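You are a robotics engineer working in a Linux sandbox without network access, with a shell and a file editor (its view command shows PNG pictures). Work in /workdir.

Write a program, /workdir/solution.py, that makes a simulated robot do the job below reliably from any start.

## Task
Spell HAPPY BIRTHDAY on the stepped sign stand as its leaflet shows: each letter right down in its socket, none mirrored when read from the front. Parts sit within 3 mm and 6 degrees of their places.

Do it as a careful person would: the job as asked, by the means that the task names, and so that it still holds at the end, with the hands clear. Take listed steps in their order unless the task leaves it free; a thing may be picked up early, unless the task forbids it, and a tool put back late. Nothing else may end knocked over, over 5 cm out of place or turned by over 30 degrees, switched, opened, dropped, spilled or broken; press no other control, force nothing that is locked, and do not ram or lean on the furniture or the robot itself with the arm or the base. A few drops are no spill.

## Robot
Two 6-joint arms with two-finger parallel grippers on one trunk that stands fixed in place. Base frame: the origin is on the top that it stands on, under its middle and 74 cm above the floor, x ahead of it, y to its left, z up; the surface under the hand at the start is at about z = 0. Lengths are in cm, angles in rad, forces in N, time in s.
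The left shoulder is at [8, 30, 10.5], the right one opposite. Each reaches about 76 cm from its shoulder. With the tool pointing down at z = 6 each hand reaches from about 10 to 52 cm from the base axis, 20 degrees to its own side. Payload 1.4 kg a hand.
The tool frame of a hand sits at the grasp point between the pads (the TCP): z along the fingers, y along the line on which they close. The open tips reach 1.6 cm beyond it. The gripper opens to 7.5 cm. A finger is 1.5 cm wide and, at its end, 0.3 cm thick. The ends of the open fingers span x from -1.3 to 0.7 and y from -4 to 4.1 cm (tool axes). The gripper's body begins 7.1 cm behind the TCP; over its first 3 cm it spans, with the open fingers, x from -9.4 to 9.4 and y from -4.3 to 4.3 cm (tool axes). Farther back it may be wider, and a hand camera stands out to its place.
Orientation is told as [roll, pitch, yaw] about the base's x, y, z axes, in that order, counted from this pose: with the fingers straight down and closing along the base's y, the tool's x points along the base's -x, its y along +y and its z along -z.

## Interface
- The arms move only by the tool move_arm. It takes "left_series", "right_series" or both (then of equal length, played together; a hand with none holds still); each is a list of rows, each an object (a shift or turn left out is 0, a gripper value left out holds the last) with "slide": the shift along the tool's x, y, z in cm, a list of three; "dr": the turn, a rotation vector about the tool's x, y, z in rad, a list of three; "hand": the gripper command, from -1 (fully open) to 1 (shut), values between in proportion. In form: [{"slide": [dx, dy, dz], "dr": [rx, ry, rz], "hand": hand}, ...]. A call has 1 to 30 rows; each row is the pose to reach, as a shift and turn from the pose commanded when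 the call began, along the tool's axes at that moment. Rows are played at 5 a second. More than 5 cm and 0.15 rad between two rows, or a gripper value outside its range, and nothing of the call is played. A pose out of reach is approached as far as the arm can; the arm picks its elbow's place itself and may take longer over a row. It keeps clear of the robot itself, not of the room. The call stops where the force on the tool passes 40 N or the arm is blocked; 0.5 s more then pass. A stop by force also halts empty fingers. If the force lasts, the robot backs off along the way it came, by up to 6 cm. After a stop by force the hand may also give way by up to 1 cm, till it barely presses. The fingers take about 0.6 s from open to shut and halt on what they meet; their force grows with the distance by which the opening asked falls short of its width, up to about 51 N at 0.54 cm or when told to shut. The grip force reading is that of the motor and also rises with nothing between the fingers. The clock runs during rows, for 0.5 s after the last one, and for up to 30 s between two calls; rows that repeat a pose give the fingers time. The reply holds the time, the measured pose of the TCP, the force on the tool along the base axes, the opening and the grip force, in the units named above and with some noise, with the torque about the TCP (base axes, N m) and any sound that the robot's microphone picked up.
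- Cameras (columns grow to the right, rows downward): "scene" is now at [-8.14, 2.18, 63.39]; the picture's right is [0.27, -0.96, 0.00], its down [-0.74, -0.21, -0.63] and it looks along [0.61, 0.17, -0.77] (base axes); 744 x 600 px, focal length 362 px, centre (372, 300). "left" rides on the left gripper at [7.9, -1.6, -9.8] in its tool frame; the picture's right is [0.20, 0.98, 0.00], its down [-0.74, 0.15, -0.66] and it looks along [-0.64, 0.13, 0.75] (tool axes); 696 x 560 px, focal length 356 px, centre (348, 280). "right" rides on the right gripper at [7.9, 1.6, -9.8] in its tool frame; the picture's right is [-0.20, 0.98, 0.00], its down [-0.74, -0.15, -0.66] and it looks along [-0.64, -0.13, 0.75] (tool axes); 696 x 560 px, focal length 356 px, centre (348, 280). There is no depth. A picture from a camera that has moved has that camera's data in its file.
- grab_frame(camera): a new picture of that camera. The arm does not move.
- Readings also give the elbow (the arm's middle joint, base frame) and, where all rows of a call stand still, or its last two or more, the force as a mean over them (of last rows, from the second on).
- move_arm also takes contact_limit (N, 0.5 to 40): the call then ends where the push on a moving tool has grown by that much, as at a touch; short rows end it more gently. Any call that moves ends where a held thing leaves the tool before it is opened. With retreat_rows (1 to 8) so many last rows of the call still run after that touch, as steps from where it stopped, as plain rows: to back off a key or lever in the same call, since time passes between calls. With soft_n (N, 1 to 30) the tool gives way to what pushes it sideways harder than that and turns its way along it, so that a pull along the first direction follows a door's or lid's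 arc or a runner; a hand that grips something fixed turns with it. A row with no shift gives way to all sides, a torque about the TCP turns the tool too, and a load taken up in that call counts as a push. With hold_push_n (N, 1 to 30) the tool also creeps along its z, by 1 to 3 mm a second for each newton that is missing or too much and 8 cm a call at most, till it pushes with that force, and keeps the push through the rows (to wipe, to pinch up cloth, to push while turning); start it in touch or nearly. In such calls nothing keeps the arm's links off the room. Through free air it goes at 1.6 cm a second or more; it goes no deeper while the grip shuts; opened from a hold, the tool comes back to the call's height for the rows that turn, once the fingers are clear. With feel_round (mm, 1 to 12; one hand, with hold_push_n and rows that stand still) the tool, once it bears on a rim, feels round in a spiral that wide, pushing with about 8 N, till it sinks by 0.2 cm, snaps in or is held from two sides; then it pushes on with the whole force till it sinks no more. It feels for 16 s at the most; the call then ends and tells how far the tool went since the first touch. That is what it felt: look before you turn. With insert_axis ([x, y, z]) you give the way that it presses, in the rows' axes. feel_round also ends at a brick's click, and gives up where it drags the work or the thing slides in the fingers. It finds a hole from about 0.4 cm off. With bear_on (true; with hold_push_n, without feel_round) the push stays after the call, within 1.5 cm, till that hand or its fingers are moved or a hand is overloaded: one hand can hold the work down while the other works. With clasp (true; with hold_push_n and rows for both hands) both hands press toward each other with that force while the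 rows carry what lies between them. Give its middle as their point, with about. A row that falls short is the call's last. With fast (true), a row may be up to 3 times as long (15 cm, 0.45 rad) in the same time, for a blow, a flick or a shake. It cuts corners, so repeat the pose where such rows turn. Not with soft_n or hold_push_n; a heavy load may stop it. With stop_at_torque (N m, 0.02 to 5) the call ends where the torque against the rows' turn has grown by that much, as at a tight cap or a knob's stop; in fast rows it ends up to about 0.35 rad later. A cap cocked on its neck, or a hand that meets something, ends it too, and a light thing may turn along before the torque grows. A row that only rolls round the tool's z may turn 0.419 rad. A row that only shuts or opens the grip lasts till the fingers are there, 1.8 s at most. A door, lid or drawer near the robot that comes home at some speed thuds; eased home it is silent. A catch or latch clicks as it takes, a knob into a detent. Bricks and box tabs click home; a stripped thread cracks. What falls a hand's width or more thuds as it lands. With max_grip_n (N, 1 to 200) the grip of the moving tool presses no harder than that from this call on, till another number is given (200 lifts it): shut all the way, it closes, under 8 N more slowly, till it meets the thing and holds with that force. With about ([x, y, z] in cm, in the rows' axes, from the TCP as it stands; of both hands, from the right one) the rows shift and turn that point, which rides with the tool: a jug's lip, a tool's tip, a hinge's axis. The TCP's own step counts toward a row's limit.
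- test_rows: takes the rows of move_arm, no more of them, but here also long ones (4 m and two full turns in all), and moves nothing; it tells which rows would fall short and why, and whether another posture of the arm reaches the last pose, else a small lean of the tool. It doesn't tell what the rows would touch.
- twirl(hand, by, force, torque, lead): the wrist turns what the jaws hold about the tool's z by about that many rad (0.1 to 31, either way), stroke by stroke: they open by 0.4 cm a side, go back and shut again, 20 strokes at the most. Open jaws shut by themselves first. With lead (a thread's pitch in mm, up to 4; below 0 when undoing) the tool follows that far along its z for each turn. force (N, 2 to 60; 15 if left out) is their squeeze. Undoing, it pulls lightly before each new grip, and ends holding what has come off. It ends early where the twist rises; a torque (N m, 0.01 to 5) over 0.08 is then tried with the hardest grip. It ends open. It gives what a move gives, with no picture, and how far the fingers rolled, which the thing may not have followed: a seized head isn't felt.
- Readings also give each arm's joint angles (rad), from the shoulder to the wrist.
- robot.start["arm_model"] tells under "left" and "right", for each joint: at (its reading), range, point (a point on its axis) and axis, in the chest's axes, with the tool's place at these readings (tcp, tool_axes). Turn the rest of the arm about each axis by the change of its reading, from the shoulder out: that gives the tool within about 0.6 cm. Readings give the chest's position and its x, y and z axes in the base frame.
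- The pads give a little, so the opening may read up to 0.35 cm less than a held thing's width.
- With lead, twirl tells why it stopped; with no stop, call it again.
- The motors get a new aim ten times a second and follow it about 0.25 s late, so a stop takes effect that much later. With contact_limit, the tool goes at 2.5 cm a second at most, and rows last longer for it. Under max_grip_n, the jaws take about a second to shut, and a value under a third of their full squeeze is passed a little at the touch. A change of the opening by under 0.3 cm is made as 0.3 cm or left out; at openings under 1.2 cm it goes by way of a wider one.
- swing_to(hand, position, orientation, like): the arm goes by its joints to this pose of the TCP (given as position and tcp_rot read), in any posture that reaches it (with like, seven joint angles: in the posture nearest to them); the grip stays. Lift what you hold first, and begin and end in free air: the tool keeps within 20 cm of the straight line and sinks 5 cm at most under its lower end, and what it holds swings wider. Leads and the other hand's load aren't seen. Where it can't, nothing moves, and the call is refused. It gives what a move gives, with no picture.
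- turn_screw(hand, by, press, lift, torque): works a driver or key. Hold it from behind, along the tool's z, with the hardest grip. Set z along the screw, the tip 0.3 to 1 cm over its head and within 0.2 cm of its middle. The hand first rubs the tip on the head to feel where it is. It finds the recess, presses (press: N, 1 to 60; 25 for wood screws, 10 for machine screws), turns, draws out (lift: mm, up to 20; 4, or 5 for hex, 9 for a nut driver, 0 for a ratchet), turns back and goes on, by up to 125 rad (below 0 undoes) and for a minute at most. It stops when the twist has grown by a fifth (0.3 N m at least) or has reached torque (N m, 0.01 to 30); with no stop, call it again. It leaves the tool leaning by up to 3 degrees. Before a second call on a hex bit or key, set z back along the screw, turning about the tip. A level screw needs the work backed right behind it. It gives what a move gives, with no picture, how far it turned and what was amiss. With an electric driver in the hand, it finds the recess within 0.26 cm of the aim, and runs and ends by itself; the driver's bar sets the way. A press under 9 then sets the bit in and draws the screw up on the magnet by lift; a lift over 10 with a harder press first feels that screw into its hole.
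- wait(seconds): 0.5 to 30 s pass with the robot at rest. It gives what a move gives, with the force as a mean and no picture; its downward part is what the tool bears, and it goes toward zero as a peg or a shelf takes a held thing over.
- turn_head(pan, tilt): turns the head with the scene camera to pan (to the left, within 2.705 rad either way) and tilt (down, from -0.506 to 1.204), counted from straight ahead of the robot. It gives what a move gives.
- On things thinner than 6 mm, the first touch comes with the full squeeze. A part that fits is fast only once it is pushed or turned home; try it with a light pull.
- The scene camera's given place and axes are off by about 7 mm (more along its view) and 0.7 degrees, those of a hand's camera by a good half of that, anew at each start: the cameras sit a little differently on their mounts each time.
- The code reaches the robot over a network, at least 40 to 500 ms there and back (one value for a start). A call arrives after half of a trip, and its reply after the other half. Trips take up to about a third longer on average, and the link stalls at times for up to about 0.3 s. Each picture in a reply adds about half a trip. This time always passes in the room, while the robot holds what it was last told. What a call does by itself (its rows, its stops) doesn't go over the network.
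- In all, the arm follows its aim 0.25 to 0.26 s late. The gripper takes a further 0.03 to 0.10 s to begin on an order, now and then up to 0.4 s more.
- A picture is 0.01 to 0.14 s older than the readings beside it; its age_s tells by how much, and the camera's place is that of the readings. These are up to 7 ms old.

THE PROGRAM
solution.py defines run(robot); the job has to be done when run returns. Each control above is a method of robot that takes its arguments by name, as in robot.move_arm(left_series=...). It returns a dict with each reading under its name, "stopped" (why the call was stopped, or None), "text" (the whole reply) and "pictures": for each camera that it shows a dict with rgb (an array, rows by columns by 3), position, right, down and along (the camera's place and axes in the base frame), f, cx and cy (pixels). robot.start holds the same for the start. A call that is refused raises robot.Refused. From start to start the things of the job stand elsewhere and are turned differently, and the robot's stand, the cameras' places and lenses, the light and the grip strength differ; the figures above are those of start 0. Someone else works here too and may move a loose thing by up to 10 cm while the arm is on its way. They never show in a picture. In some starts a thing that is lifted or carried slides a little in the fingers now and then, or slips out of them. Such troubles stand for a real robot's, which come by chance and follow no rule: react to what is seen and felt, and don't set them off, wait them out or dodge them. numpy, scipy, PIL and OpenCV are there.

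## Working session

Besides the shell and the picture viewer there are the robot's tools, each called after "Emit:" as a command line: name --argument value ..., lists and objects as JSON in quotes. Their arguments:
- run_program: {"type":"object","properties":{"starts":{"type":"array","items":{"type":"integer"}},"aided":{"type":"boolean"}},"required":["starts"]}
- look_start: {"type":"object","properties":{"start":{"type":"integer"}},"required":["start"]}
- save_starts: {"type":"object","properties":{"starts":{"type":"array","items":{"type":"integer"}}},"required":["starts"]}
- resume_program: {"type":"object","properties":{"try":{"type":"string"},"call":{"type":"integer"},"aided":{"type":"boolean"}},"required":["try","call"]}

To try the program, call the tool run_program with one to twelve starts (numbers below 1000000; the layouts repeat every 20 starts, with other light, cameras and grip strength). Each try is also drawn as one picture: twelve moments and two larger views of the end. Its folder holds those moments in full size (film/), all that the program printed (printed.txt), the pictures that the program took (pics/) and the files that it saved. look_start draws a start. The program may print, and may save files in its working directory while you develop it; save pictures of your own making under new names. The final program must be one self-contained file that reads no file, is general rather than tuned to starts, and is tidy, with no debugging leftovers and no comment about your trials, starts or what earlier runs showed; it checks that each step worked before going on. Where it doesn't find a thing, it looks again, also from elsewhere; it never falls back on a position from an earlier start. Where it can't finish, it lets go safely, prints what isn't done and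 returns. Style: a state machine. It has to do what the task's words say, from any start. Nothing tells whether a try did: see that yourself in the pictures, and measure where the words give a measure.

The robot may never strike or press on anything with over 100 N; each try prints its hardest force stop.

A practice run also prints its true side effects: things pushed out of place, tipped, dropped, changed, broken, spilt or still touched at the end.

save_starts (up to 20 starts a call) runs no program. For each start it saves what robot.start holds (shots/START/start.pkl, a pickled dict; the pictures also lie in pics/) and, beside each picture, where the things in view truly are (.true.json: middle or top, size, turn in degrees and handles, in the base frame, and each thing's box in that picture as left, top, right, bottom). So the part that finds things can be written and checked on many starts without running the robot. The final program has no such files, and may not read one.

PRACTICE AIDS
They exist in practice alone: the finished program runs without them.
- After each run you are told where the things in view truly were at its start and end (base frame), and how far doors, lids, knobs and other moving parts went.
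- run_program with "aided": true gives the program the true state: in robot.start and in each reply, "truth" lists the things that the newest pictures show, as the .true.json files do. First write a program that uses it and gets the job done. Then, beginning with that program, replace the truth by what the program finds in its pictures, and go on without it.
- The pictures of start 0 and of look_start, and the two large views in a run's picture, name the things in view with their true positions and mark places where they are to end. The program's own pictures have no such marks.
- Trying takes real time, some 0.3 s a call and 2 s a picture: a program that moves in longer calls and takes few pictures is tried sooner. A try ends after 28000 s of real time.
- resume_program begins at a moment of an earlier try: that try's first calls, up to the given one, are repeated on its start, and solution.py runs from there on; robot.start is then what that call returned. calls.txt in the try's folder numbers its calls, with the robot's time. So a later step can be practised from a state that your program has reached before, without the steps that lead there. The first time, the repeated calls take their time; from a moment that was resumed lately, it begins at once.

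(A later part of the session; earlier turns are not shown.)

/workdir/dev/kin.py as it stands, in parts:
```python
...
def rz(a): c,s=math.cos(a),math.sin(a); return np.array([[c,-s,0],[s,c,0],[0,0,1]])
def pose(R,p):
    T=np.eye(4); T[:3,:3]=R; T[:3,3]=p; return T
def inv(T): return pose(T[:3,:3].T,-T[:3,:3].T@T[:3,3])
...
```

```bash
cd /workdir; cat dev/exp3.py; cat dev/mine.py; cat dev/ba.py | head -60; ls shots/0 shots/0/pics; python -c "
import json;print(json.dumps(json.load(open('shots/0/pics/000_scene.true.json')))[:3000])"
```

```text
def run(robot):
    e=Ex(robot); h='left'
    T0=pose(rz(-1.57)@ry(-0.2)@DOWN,[36,18,13.]); e.swing(h,pose(ry(-0.2)@DOWN,[33,25,16.])); e.joint(h,T0); e.swing(h,T0)
    q0=ik(h,T0); e.note(('start',))
    d=np.ones(6)
    for k in list(range(0,24,2))+list(range(24,-24,-2))+list(range(-24,1,2)):
        e.rows(h,[fk(h,q0+d*k*0.001*np.array([1,1,-1,1,1,1]))]); e.note(('stair',k))
    for i in range(3): e.keep(robot.wait(seconds=1)); e.note(('wait',i))
    rng=np.random.default_rng(0)
    for i in range(12):
        q=q0+rng.normal(size=6)*0.03; e.line(h,fk(h,q),hold=1); e.note(('jump',i))
        amp=np.array([0.012,0.012,0.012,0.02,0.02,0.02])
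        e.rows(h,[fk(h,q+amp*a) for a in (1,1,-0.85,-0.85,0.7,0.7,-0.55,-0.55,0.4,0.4,-0.25,-0.25,0.12,0.12,0)]); e.note(('dither',i))
    e.line(h,T0)
    for dz in np.arange(0.2,3,0.4): e.line(h,pose(T0[:3,:3],T0[:3,3]-[0,0,dz])); e.note(('down',dz))
    e.save()
from util import *
by={}
for f in sorted(glob.glob('../runs/007*/log.pkl')):
    for l in pickle.load(open(f,'rb')):
        if l['cam']=='scene': continue
        C=camT(l['pic'])
        for t in l['truth']:
            if 'letter' not in t['name']: continue
            X=np.array(t['centre'])+np.array([[x,y,z] for x in(-2,2) for y in (-2,2) for z in (-3,3)]); uv=proj(l['pic'],C,X); b=[*uv.min(0),*uv.max(0)]
            if ((X-C[:3,3])@C[:3,2]).min()<1: continue
            if b[0]<4 or b[1]<4 or b[2]>692 or b[3]>235: continue
            T=pose(rz(math.radians(t['yaw'])),np.array(t['centre'])*[1,1,0])
            c=(inv(T)@C)[:3,3]-[0,0,2.5]; d=np.linalg.norm(c)
            by.setdefault(t['name'][8],[]).append((-abs(c[1])/d/d,l,T,C,c,t))
ims=[]
for k,v in by.items():
    v.sort(key=lambda a:a[0])
    for d,l,T,C,c,t in v[:2]:
        m=proj(l['pic'],C,np.array(t['centre'])); 
        ims.append(rect(l['pic'],C,T,(0,2),(-3.5,3.5),(-2,7),0.6*np.sign(c[1]),s=48,grid=0,gam=0.8)[::-1])
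cv2.imwrite('../view/a.jpg',np.vstack([np.hstack(ims[i:i+6]) for i in (0,6,12)]))
from standfit import *
import sys
D=dict(D0,L2=10.6,y1=0.7,h1=2.1,pitch=3.96,c1=-2.7,c2=3.2,sy=1.14)
views=[]
for f in sorted(glob.glob('../runs/007*/log.pkl')):
    L=pickle.load(open(f,'rb'))
    wh={h:np.median([table(l['pic']['rgb'][:220]) for l in L if l['cam']==h][:12],0) for h in SIGN}
    for l in [l for l in L if l['tag']==('stand',)][::3]:
        t=l['truth'][0]; W=pose(rz(math.radians(t['yaw'])),np.array(t['centre'])*[1,1,0]); p=Pic(l['pic'],wh[l['cam']])
        views.append([p,inv(p.C)@W])
pts=points(D)
for v in views:
    M,n,res=search(v[0],v[1],D,pts); v[1]=M
keys=['L1','L2','y0','y1','h1','h2','sx','sy','c1','c2','pitch']
keys.remove('L1')
for it in range(7):
    pts=points(D); Hs=np.zeros((len(keys),)*2); gs=np.zeros(len(keys)); dP=[(points(dict(D,**{k:D[k]+1}))[0]-pts[0]) for k in keys]; rs=[]; fr=[]
    for v in views:
        p=v[0]; M,n,res=fit(p,v[1],D,pts,(8,5,3) if it<4 else (3,3)); v[1]=M; v[2:]=[res]
        if res is None: continue
        i,uv,n2,r,tot,_=res; fr.append((abs(r)<1.5).sum()/tot)
        if fr[-1]<0.4: continue
        X=pts[0][i]; Y=X@M[:3,:3].T+M[:3,3]; r=((p.pr(Y)-uv)*n2).sum(1)
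        g=np.column_stack([n2*p.f/Y[:,2:],-(n2*Y[:,:2]).sum(1)*p.f/Y[:,2]**2]); A=np.hstack([g,np.cross(Y,g)])
        B=np.array([((d[i]@M[:3,:3].T)*g).sum(1) for d in dP]).T; w=1/(1+(r/(2 if it<4 else 0.8))**2)**2
        AA=np.linalg.inv(A.T@(A*w[:,None])+1e-6*np.eye(6)); AB=A.T@(B*w[:,None])
        Hs+=B.T@(B*w[:,None])-AB.T@AA@AB; gs+=B.T@(w*r)-AB.T@AA@(A.T@(w*r)); rs.append(r)
    dx=-np.linalg.solve(Hs,gs)
    for k,d in zip(keys,dx): D[k]+=d
    print({k:round(float(x),3) for k,x in D.items()},np.median(abs(np.concatenate(rs))).round(3),(np.array(fr)>0.4).sum(),len(views))
print(np.round(fr,2))
pickle.dump(D,open('D.pkl','wb'))
pts=points(D)
ims=[draw(v[0],v[1],v[2],pts)[:400] for v in views[::7]][:9]
cv2.imwrite('../view/a.jpg',np.vstack([np.hstack(ims[i:i+3]) for i in (0,3,6)]))
shots/0:
pics
start.pkl

shots/0/pics:
000_left.json
000_left.png
000_left.true.json
000_right.json
000_right.png
000_right.true.json
000_scene.json
000_scene.png
000_scene.true.json
{"time_s": 0.0, "things": [{"name": "birthday sign stand", "centre": [36.2, 15.6, 3.4], "size": [33.2, 11.6, 6.8], "yaw": -86.0, "tilt": 0, "foot_top_z": [0.0, 6.8], "box": [287, 274, 447, 356]}, {"name": "capital h sign letter", "centre": [25.8, 3.9, 2.5], "size": [3.2, 2.0, 5.0], "yaw": -49.0, "tilt": 0, "foot_top_z": [0.0, 5.1], "box": [402, 358, 422, 382]}, {"name": "capital p sign letter", "centre": [43.0, -8.8, 2.5], "size": [3.2, 2.0, 5.0], "yaw": -146.0, "tilt": 0, "foot_top_z": [0.0, 5.1], "box": [477, 303, 495, 328]}, {"name": "capital p sign letter", "centre": [41.5, 43.3, 2.5], "size": [3.2, 2.0, 5.0], "yaw": -62.0, "tilt": 0, "foot_top_z": [0.0, 5.1], "box": [256, 261, 272, 281]}, {"name": "capital y sign letter", "centre": [24.9, 13.1, 2.5], "size": [3.2, 2.0, 5.0], "yaw": 49.0, "tilt": 0, "foot_top_z":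 [0.0, 5.0], "box": [357, 348, 374, 376]}, {"name": "capital b sign letter", "centre": [21.2, -3.9, 2.5], "size": [3.2, 2.0, 5.0], "yaw": -109.0, "tilt": 0, "foot_top_z": [0.0, 5.1], "box": [437, 389, 459, 416]}, {"name": "capital i sign letter", "centre": [37.1, 37.5, 2.5], "size": [3.2, 2.0, 5.0], "yaw": 133.0, "tilt": 0, "foot_top_z": [0.0, 5.1], "box": [271, 279, 288, 302]}, {"name": "capital r sign letter", "centre": [20.3, 19.8, 2.5], "size": [3.2, 2.0, 5.0], "yaw": -48.0, "tilt": 0, "foot_top_z": [0.0, 5.1], "box": [315, 363, 335, 386]}, {"name": "capital t sign letter", "centre": [19.2, 10.5, 2.5], "size": [3.2, 2.0, 5.0], "yaw": -107.0, "tilt": 0, "foot_top_z": [0.0, 5.1], "box": [360, 379, 380, 405]}, {"name": "capital h sign letter", "centre": [33.7, -7.6, 2.5], "size": [3.2, 2.0, 5.0], "yaw": -57.0, "tilt": 0, "foot_top_z": [0.0, 5.1], "box": [465, 339, 487, 362]}, {"name": "capital d sign letter", "centre": [24.6, 30.0, 2.5], "size": [3.2, 2.0, 5.0], "yaw": -78.0, "tilt": 0, "foot_top_z": [0.0, 5.1], "box": [275, 332, 295, 353]}, {"name": "capital a sign letter", "centre": [25.1, -13.0, 2.5], "size": [3.2, 2.0, 5.0], "yaw": -163.0, "tilt": 0, "foot_top_z": [0.0, 5.0], "box": [491, 388, 510, 410]}, {"name": "capital y sign letter", "centre": [32.2, 45.2, 2.5], "size": [3.2, 2.0, 5.0], "yaw": -52.0, "tilt": 0, "foot_top_z": [0.0, 5.0]}, {"name": "screen panel", "centre": [42.0, -27.0, 2.0], "size": [11.8, 5.8, 0.7], "yaw": -90.0, "tilt": 0, "foot_top_z": [1.6, 2.3], "box": [545, 322, 608, 360]}, {"name": "eraser bar", "centre": [33.0, -27.0, 2.8], "size": [2.6, 8.9, 2.4], "yaw": 0.0, "tilt": 0, "foot_top_z": [1.6, 4.1], "box": [553, 367, 607, 391]}, {"name": "parts rest", "centre": [35.0, -27.0, 1.0], "size": [12.4, 23.0, 2.0], "yaw": -90.0, "tilt": 0, "foot_top_z":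 [0.0, 2.0], "box": [540, 320, 616, 440]}]}
```

View /workdir/start0/pics/000_scene.png

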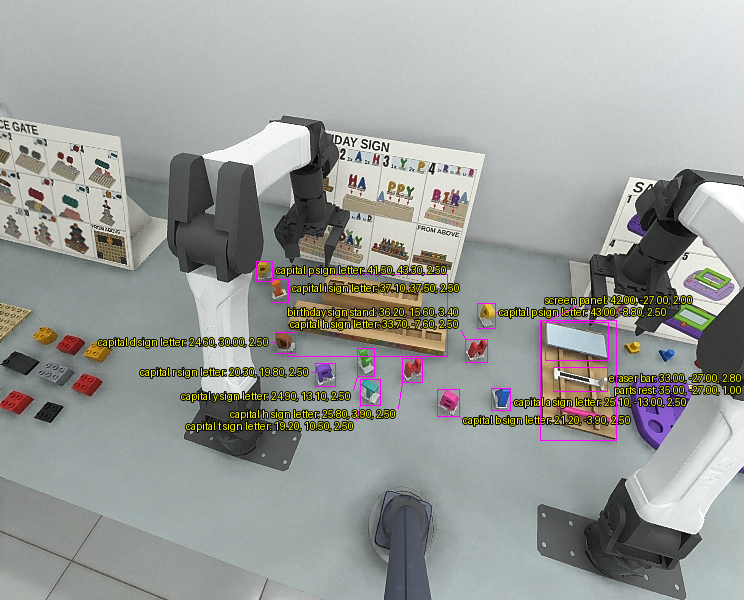

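```bash
cd /workdir/dev; python mine.py; python -c "
import pickle,numpy as np,cv2
L=pickle.load(open('../runs/007_start3/log.pkl','rb'))
ims=[l['pic']['rgb'][:,:,::-1] for l in L if l['tag'] and l['tag'][0]=='letter']
print(len(ims)); print([l['tag'] for l in L][:20])
cv2.imwrite('../view/b.jpg',np.vstack([np.hstack(ims[i:i+3]) for i in (0,20)]))"
```

```text
45
['', ('letter', 'a', 0, {'name': 'capital a sign letter', 'centre': [17.1, 22.4, 2.5], 'size': [3.2, 2.0, 5.0], 'yaw': 81.0, 'tilt': 0, 'foot_top_z': [0.0, 5.0]}), ('letter', 'a', 45, {'name': 'capital a sign letter', 'centre': [17.1, 22.4, 2.5], 'size': [3.2, 2.0, 5.0], 'yaw': 81.0, 'tilt': 0, 'foot_top_z': [0.0, 5.0]}), ('letter', 'a', -45, {'name': 'capital a sign letter', 'centre': [17.1, 22.4, 2.5], 'size': [3.2, 2.0, 5.0], 'yaw': 81.0, 'tilt': 0, 'foot_top_z': [0.0, 5.0]}), ('letter', 'a', -135, {'name': 'capital a sign letter', 'centre': [17.1, 22.4, 2.5], 'size': [3.2, 2.0, 5.0], 'yaw': 81.0, 'tilt': 0, 'foot_top_z': [0.0, 5.0]}), ('letter', 'p', -135, {'name': 'capital p sign letter', 'centre': [41.8, 29.1, 2.5], 'size': [3.2, 2.0, 5.0], 'yaw': -50.0, 'tilt': 0, 'foot_top_z': [0.0, 5.1]}), ('letter', 'y', 0, {'name': 'capital y sign letter', 'centre': [25.8, 20.0, 2.5], 'size': [3.2, 2.0, 5.0], 'yaw': -14.0, 'tilt': 0, 'foot_top_z': [0.0, 5.0]}), ('letter', 'y', 180, {'name': 'capital y sign letter', 'centre': [25.8, 20.0, 2.5], 'size': [3.2, 2.0, 5.0], 'yaw': -14.0, 'tilt': 0, 'foot_top_z': [0.0, 5.0]}), ('letter', 'y', 45, {'name': 'capital y sign letter', 'centre': [25.8, 20.0, 2.5], 'size': [3.2, 2.0, 5.0], 'yaw': -14.0, 'tilt': 0, 'foot_top_z': [0.0, 5.0]}), ('letter', 'y', -45, {'name': 'capital y sign letter', 'centre': [25.8, 20.0, 2.5], 'size': [3.2, 2.0, 5.0], 'yaw': -14.0, 'tilt': 0, 'foot_top_z':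 [0.0, 5.0]}), ('letter', 'i', 0, {'name': 'capital i sign letter', 'centre': [35.2, 30.8, 2.5], 'size': [3.2, 2.0, 5.0], 'yaw': -179.0, 'tilt': 0, 'foot_top_z': [0.0, 5.1]}), ('letter', 'i', 180, {'name': 'capital i sign letter', 'centre': [35.2, 30.8, 2.5], 'size': [3.2, 2.0, 5.0], 'yaw': -179.0, 'tilt': 0, 'foot_top_z': [0.0, 5.1]}), ('letter', 'i', -45, {'name': 'capital i sign letter', 'centre': [35.2, 30.8, 2.5], 'size': [3.2, 2.0, 5.0], 'yaw': -179.0, 'tilt': 0, 'foot_top_z': [0.0, 5.1]}), ('letter', 'i', -135, {'name': 'capital i sign letter', 'centre': [35.2, 30.8, 2.5], 'size': [3.2, 2.0, 5.0], 'yaw': -179.0, 'tilt': 0, 'foot_top_z': [0.0, 5.1]}), ('letter', 'r', 0, {'name': 'capital r sign letter', 'centre': [27.0, 11.2, 2.5], 'size': [3.2, 2.0, 5.0], 'yaw': -45.0, 'tilt': 0, 'foot_top_z': [0.0, 5.1]}), ('letter', 'r', 180, {'name': 'capital r sign letter', 'centre': [27.0, 11.2, 2.5], 'size': [3.2, 2.0, 5.0], 'yaw': -45.0, 'tilt': 0, 'foot_top_z': [0.0, 5.1]}), ('letter', 'r', 45, {'name': 'capital r sign letter', 'centre': [27.0, 11.2, 2.5], 'size': [3.2, 2.0, 5.0], 'yaw': -45.0, 'tilt': 0, 'foot_top_z': [0.0, 5.1]}), ('letter', 'r', 135, {'name': 'capital r sign letter', 'centre': [27.0, 11.2, 2.5], 'size': [3.2, 2.0, 5.0], 'yaw': -45.0, 'tilt': 0, 'foot_top_z': [0.0, 5.1]}), ('letter', 'd', 0, {'name': 'capital d sign letter', 'centre': [19.5, 15.7, 2.5], 'size': [3.2, 2.0, 5.0], 'yaw': 129.0, 'tilt': 0, 'foot_top_z': [0.0, 5.1]}), ('letter', 'd', 180, {'name': 'capital d sign letter', 'centre': [19.5, 15.7, 2.5], 'size': [3.2, 2.0, 5.0], 'yaw': 129.0, 'tilt': 0, 'foot_top_z': [0.0, 5.1]})]
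```

View /workdir/view/a.jpg

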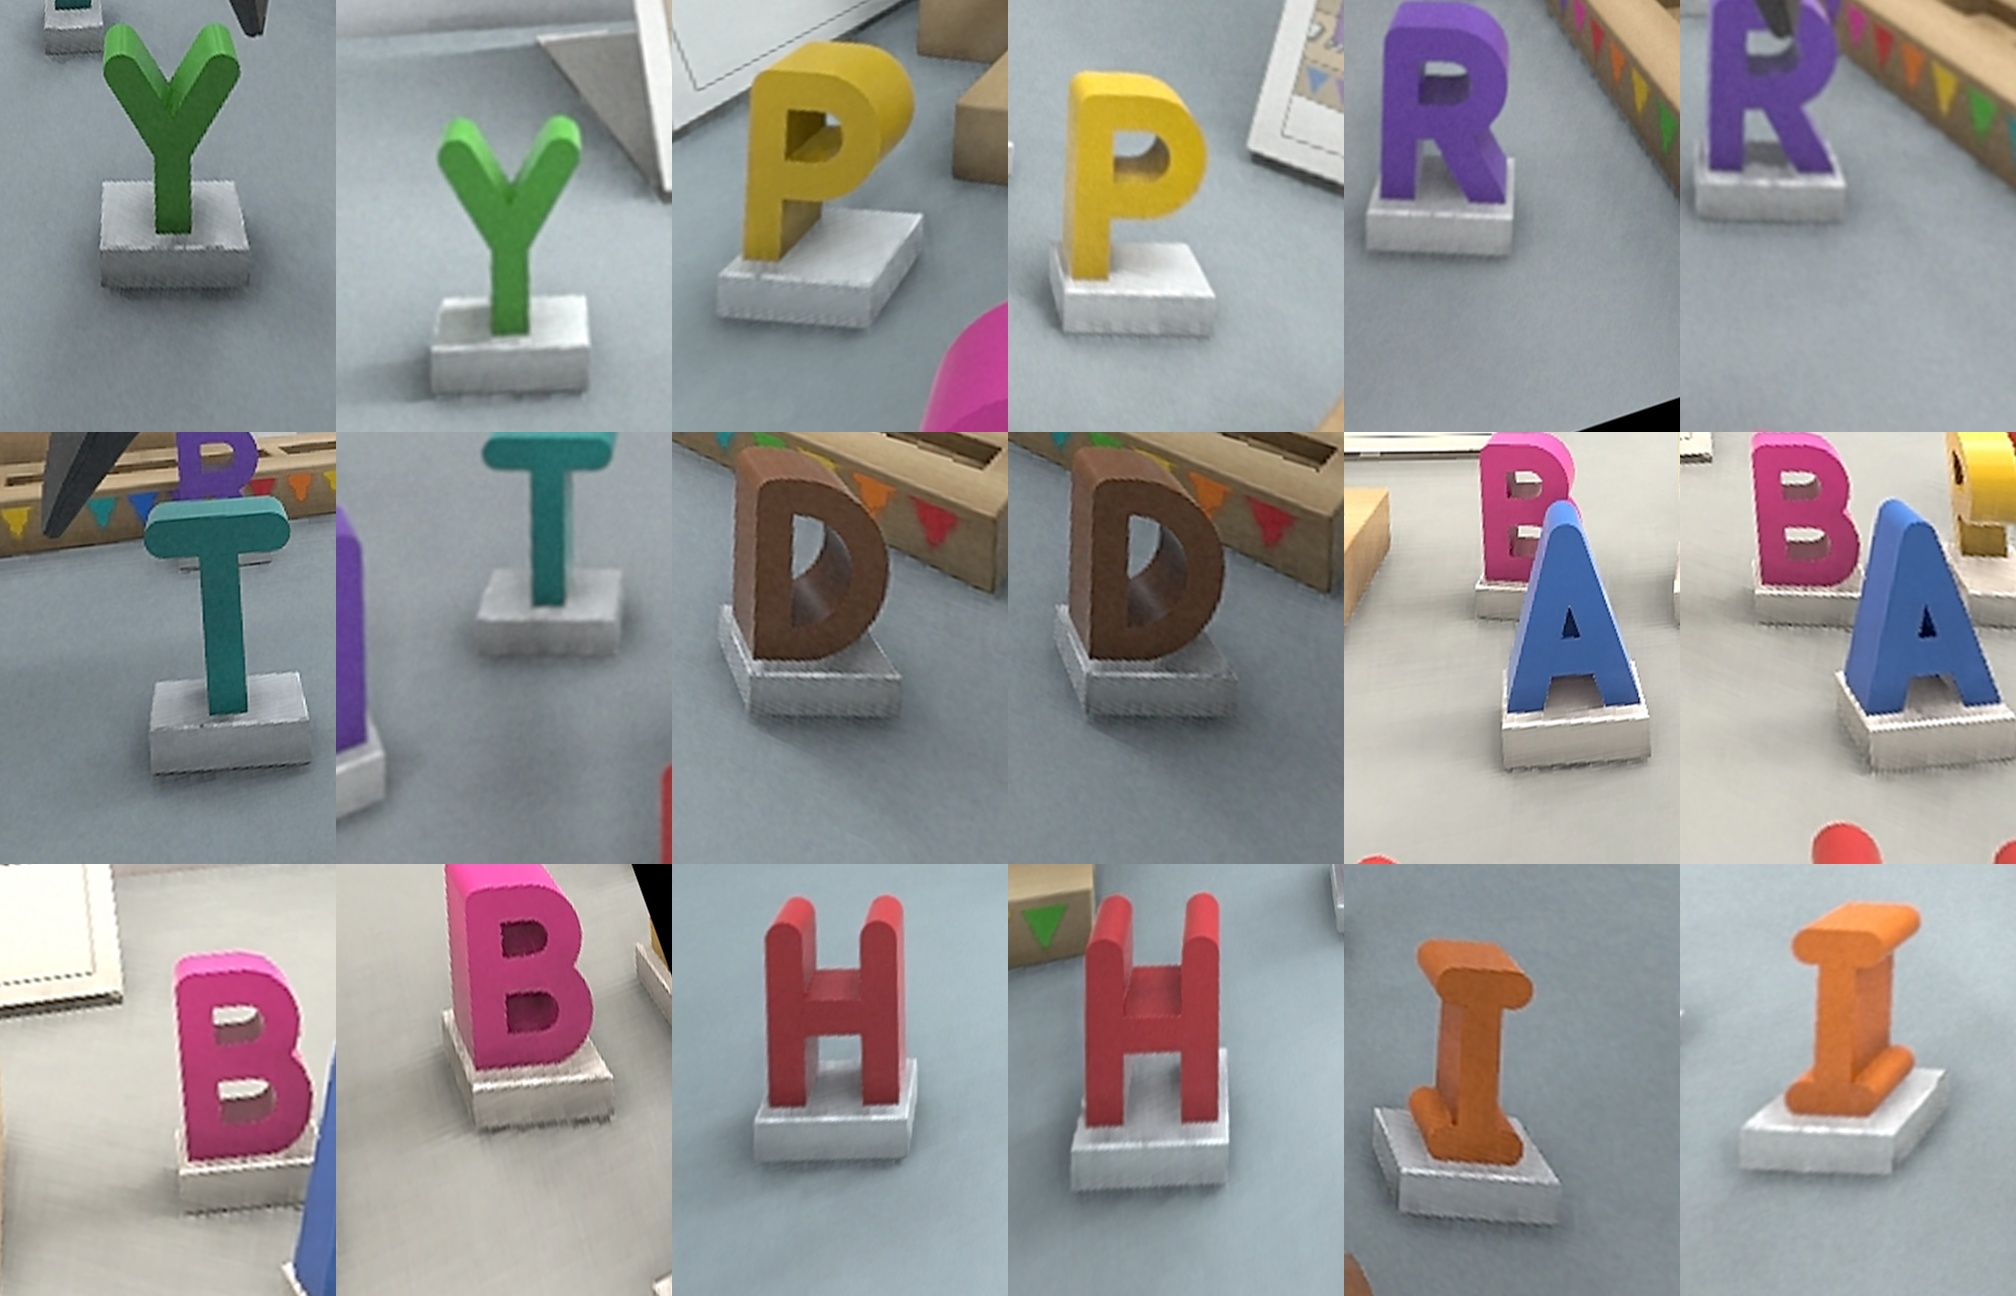

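View /workdir/view/b.jpg

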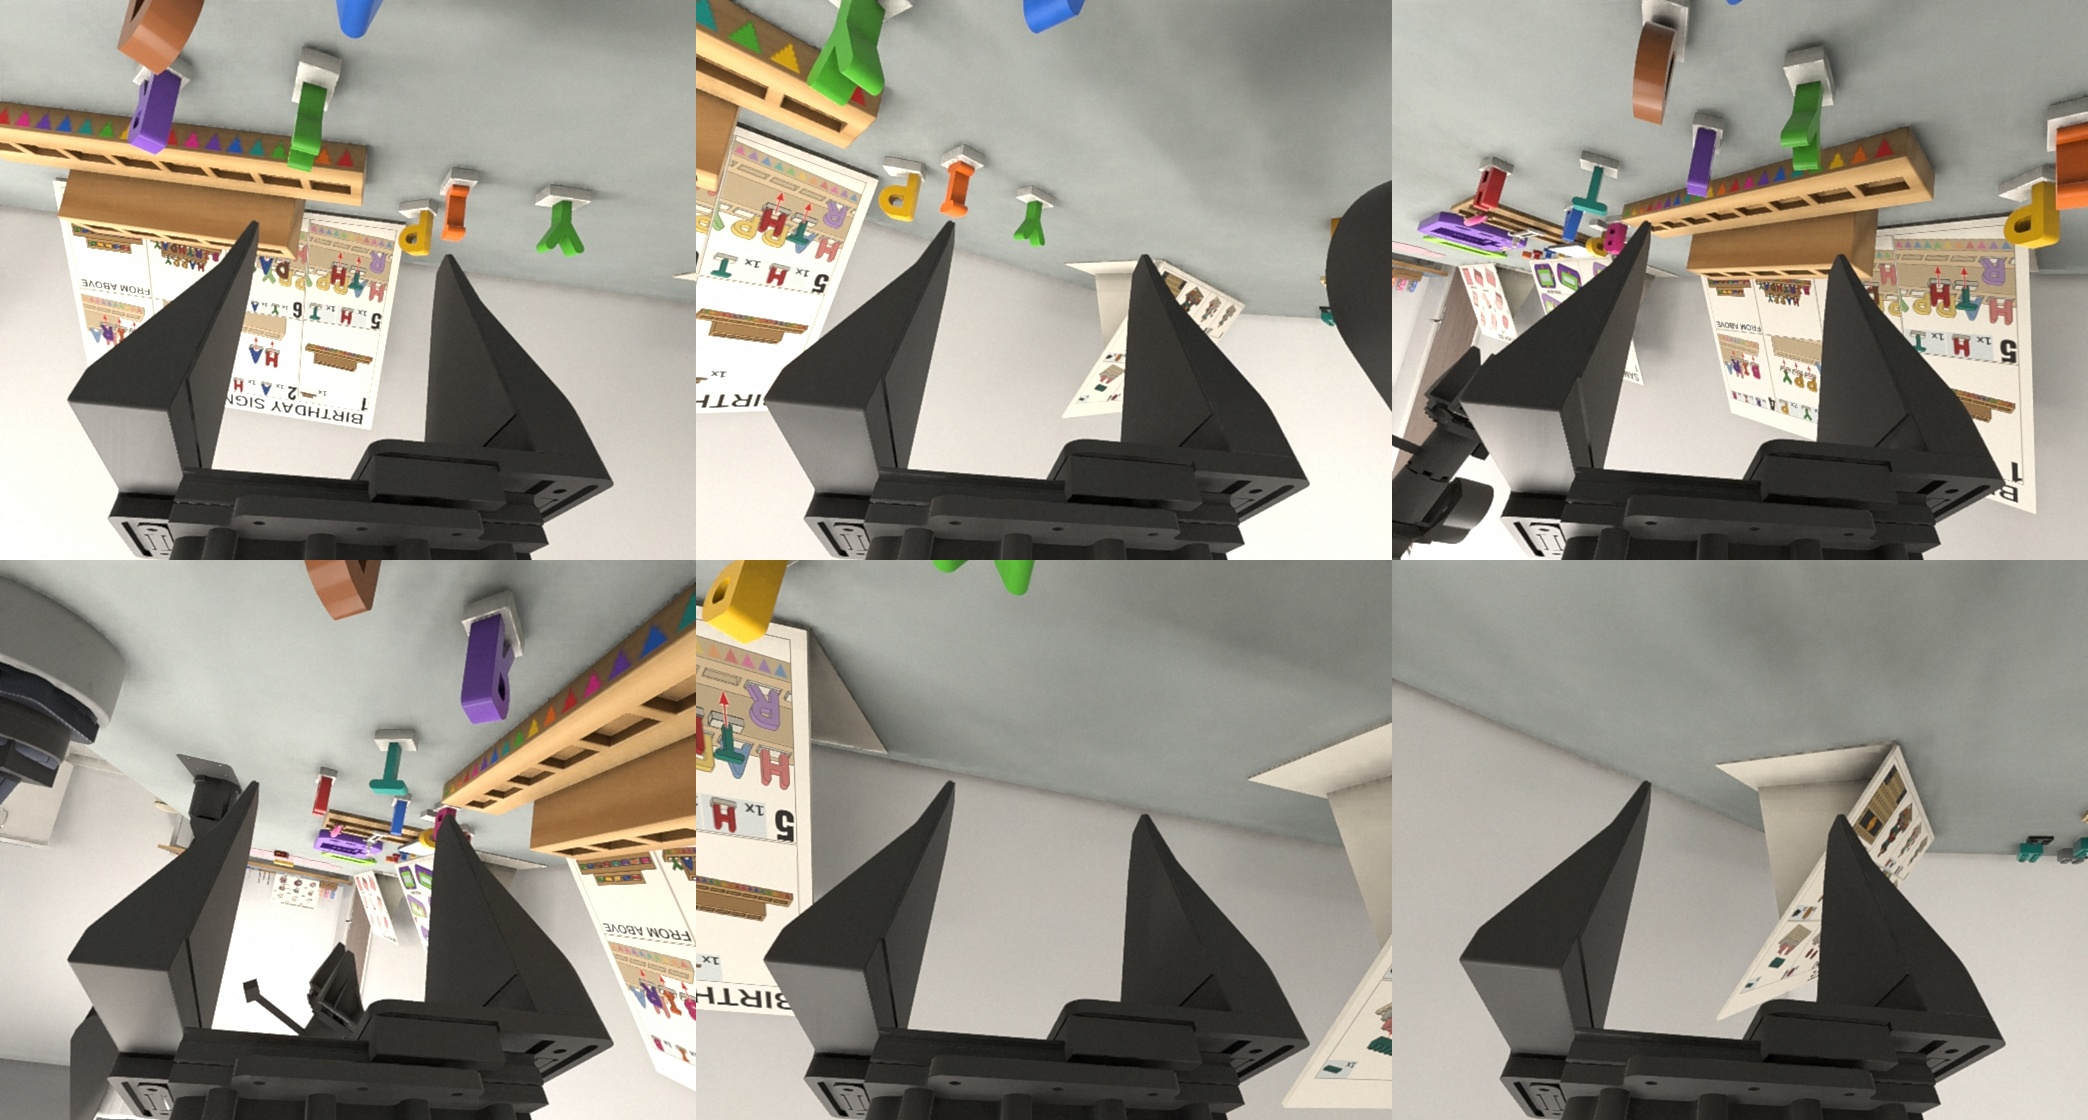

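```bash
cd /workdir/dev; python -c "
from util import *
names={}
for s in range(20):
    th={}
    for f in glob.glob('../shots/%d/pics/*.true.json'%s):
        for t in json.load(open(f))['things']: th[(t['name'],tuple(t['centre']))]=t
    st=[t for t in th.values() if 'stand' in t['name']][0]
    W=pose(rz(math.radians(st['yaw'])),np.array(st['centre'])*[1,1,0])
    o=[]
    for t in th.values():
        names[t['name']]=names.get(t['name'],0)+1
        if 'leaflet' in t['name'] or 'parts rest' in t['name']:
            o.append((t['name'][:12],t['centre'][:2],(inv(W)@np.r_[t['centre'],1])[:2].round(1).tolist(),t['yaw']))
    L=np.array([(inv(W)@np.r_[t['centre'],1])[:2] for t in th.values() if 'letter' in t['name']])
    print(s,st['centre'][:2],st['yaw'],o,len(L),L.min(0).round(0),L.max(0).round(0))
print(names)
ims=[cv2.imread('../shots/%d/pics/000_scene.png'%s)[60:480] for s in (1,2,6,7,13,17)]
cv2.imwrite('../view/a.jpg',np.vstack([np.hstack(ims[i:i+2]) for i in (0,2,4)]))
"
```

```text
0 [36.2, 15.6] -86.0 [('parts rest', [35.0, -27.0], [42.4, -4.2], -90.0)] 12 [-30. -17.] [28.  7.]
1 [39.1, 15.8] -92.0 [] 13 [-32. -26.] [33.  6.]
2 [42.7, 17.5] -98.0 [('parts rest', [40.0, -27.0], [44.4, 3.5], -90.0)] 13 [-32. -26.] [32. 15.]
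3 [38.9, 6.9] -87.0 [] 13 [-32. -21.] [32.  4.]
4 [35.7, 12.4] -86.0 [('parts rest', [30.0, -32.0], [43.9, -8.8], -90.0)] 13 [-29. -26.] [25. 10.]
5 [35.3, 16.1] -88.0 [('parts rest', [35.0, -27.0], [43.1, -1.8], -90.0)] 12 [-31. -16.] [27.  9.]
6 [45.3, 10.4] -86.0 [('parts rest', [40.0, -32.0], [41.9, -8.2], -90.0)] 13 [-34. -22.] [31.  6.]
7 [44.2, 15.1] -89.0 [('parts rest', [40.0, -27.0], [42.0, -4.9], -90.0)] 13 [-36. -22.] [32.  8.]
8 [43.3, 20.3] -95.0 [('parts rest', [40.0, -22.0], [42.4, 0.4], -90.0)] 12 [-32. -16.] [31.  6.]
9 [43.0, 24.0] -96.0 [('parts rest', [40.0, -22.0], [46.1, 1.8], -90.0)] 13 [-28. -21.] [32.  9.]
10 [38.1, 9.1] -86.0 [] 13 [-31. -21.] [31.  6.]
11 [36.9, -0.3] -91.0 [('parts rest', [35.0, -42.0], [41.7, -1.2], -90.0)] 13 [-37. -22.] [25. 17.]
12 [42.6, 21.7] -95.0 [('parts rest', [40.0, -22.0], [43.8, 1.2], -90.0)] 13 [-31. -19.] [28. 13.]
13 [45.4, 4.0] -94.0 [('parts rest', [40.0, -37.0], [41.3, -2.5], -90.0)] 13 [-37. -20.] [30. 12.]
14 [37.8, 18.3] -87.0 [] 13 [-30. -17.] [33.  7.]
15 [41.0, 8.4] -92.0 [] 13 [-31. -23.] [32.  4.]
16 [40.8, 13.0] -91.0 [] 13 [-30. -19.] [32. 10.]
17 [42.4, 13.2] -91.0 [('parts rest', [40.0, -32.0], [45.2, -1.6], -90.0)] 13 [-30. -25.] [34.  3.]
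18 [42.1, 20.3] -92.0 [('parts rest', [40.0, -22.0], [42.3, -0.6], -90.0)] 13 [-29. -21.] [31. 12.]
19 [43.5, 23.2] -94.0 [('parts rest', [40.0, -22.0], [45.3, -0.3], -90.0)] 13 [-29. -21.] [34.  5.]
{'birthday sign stand': 20, 'capital h sign letter': 40, 'capital p sign letter': 40, 'capital y sign letter': 40, 'capital b sign letter': 20, 'capital i sign letter': 20, 'capital r sign letter': 20, 'capital t sign letter': 20, 'capital d sign letter': 20, 'capital a sign letter': 37, 'screen panel': 11, 'eraser bar': 18, 'parts rest': 14}
```

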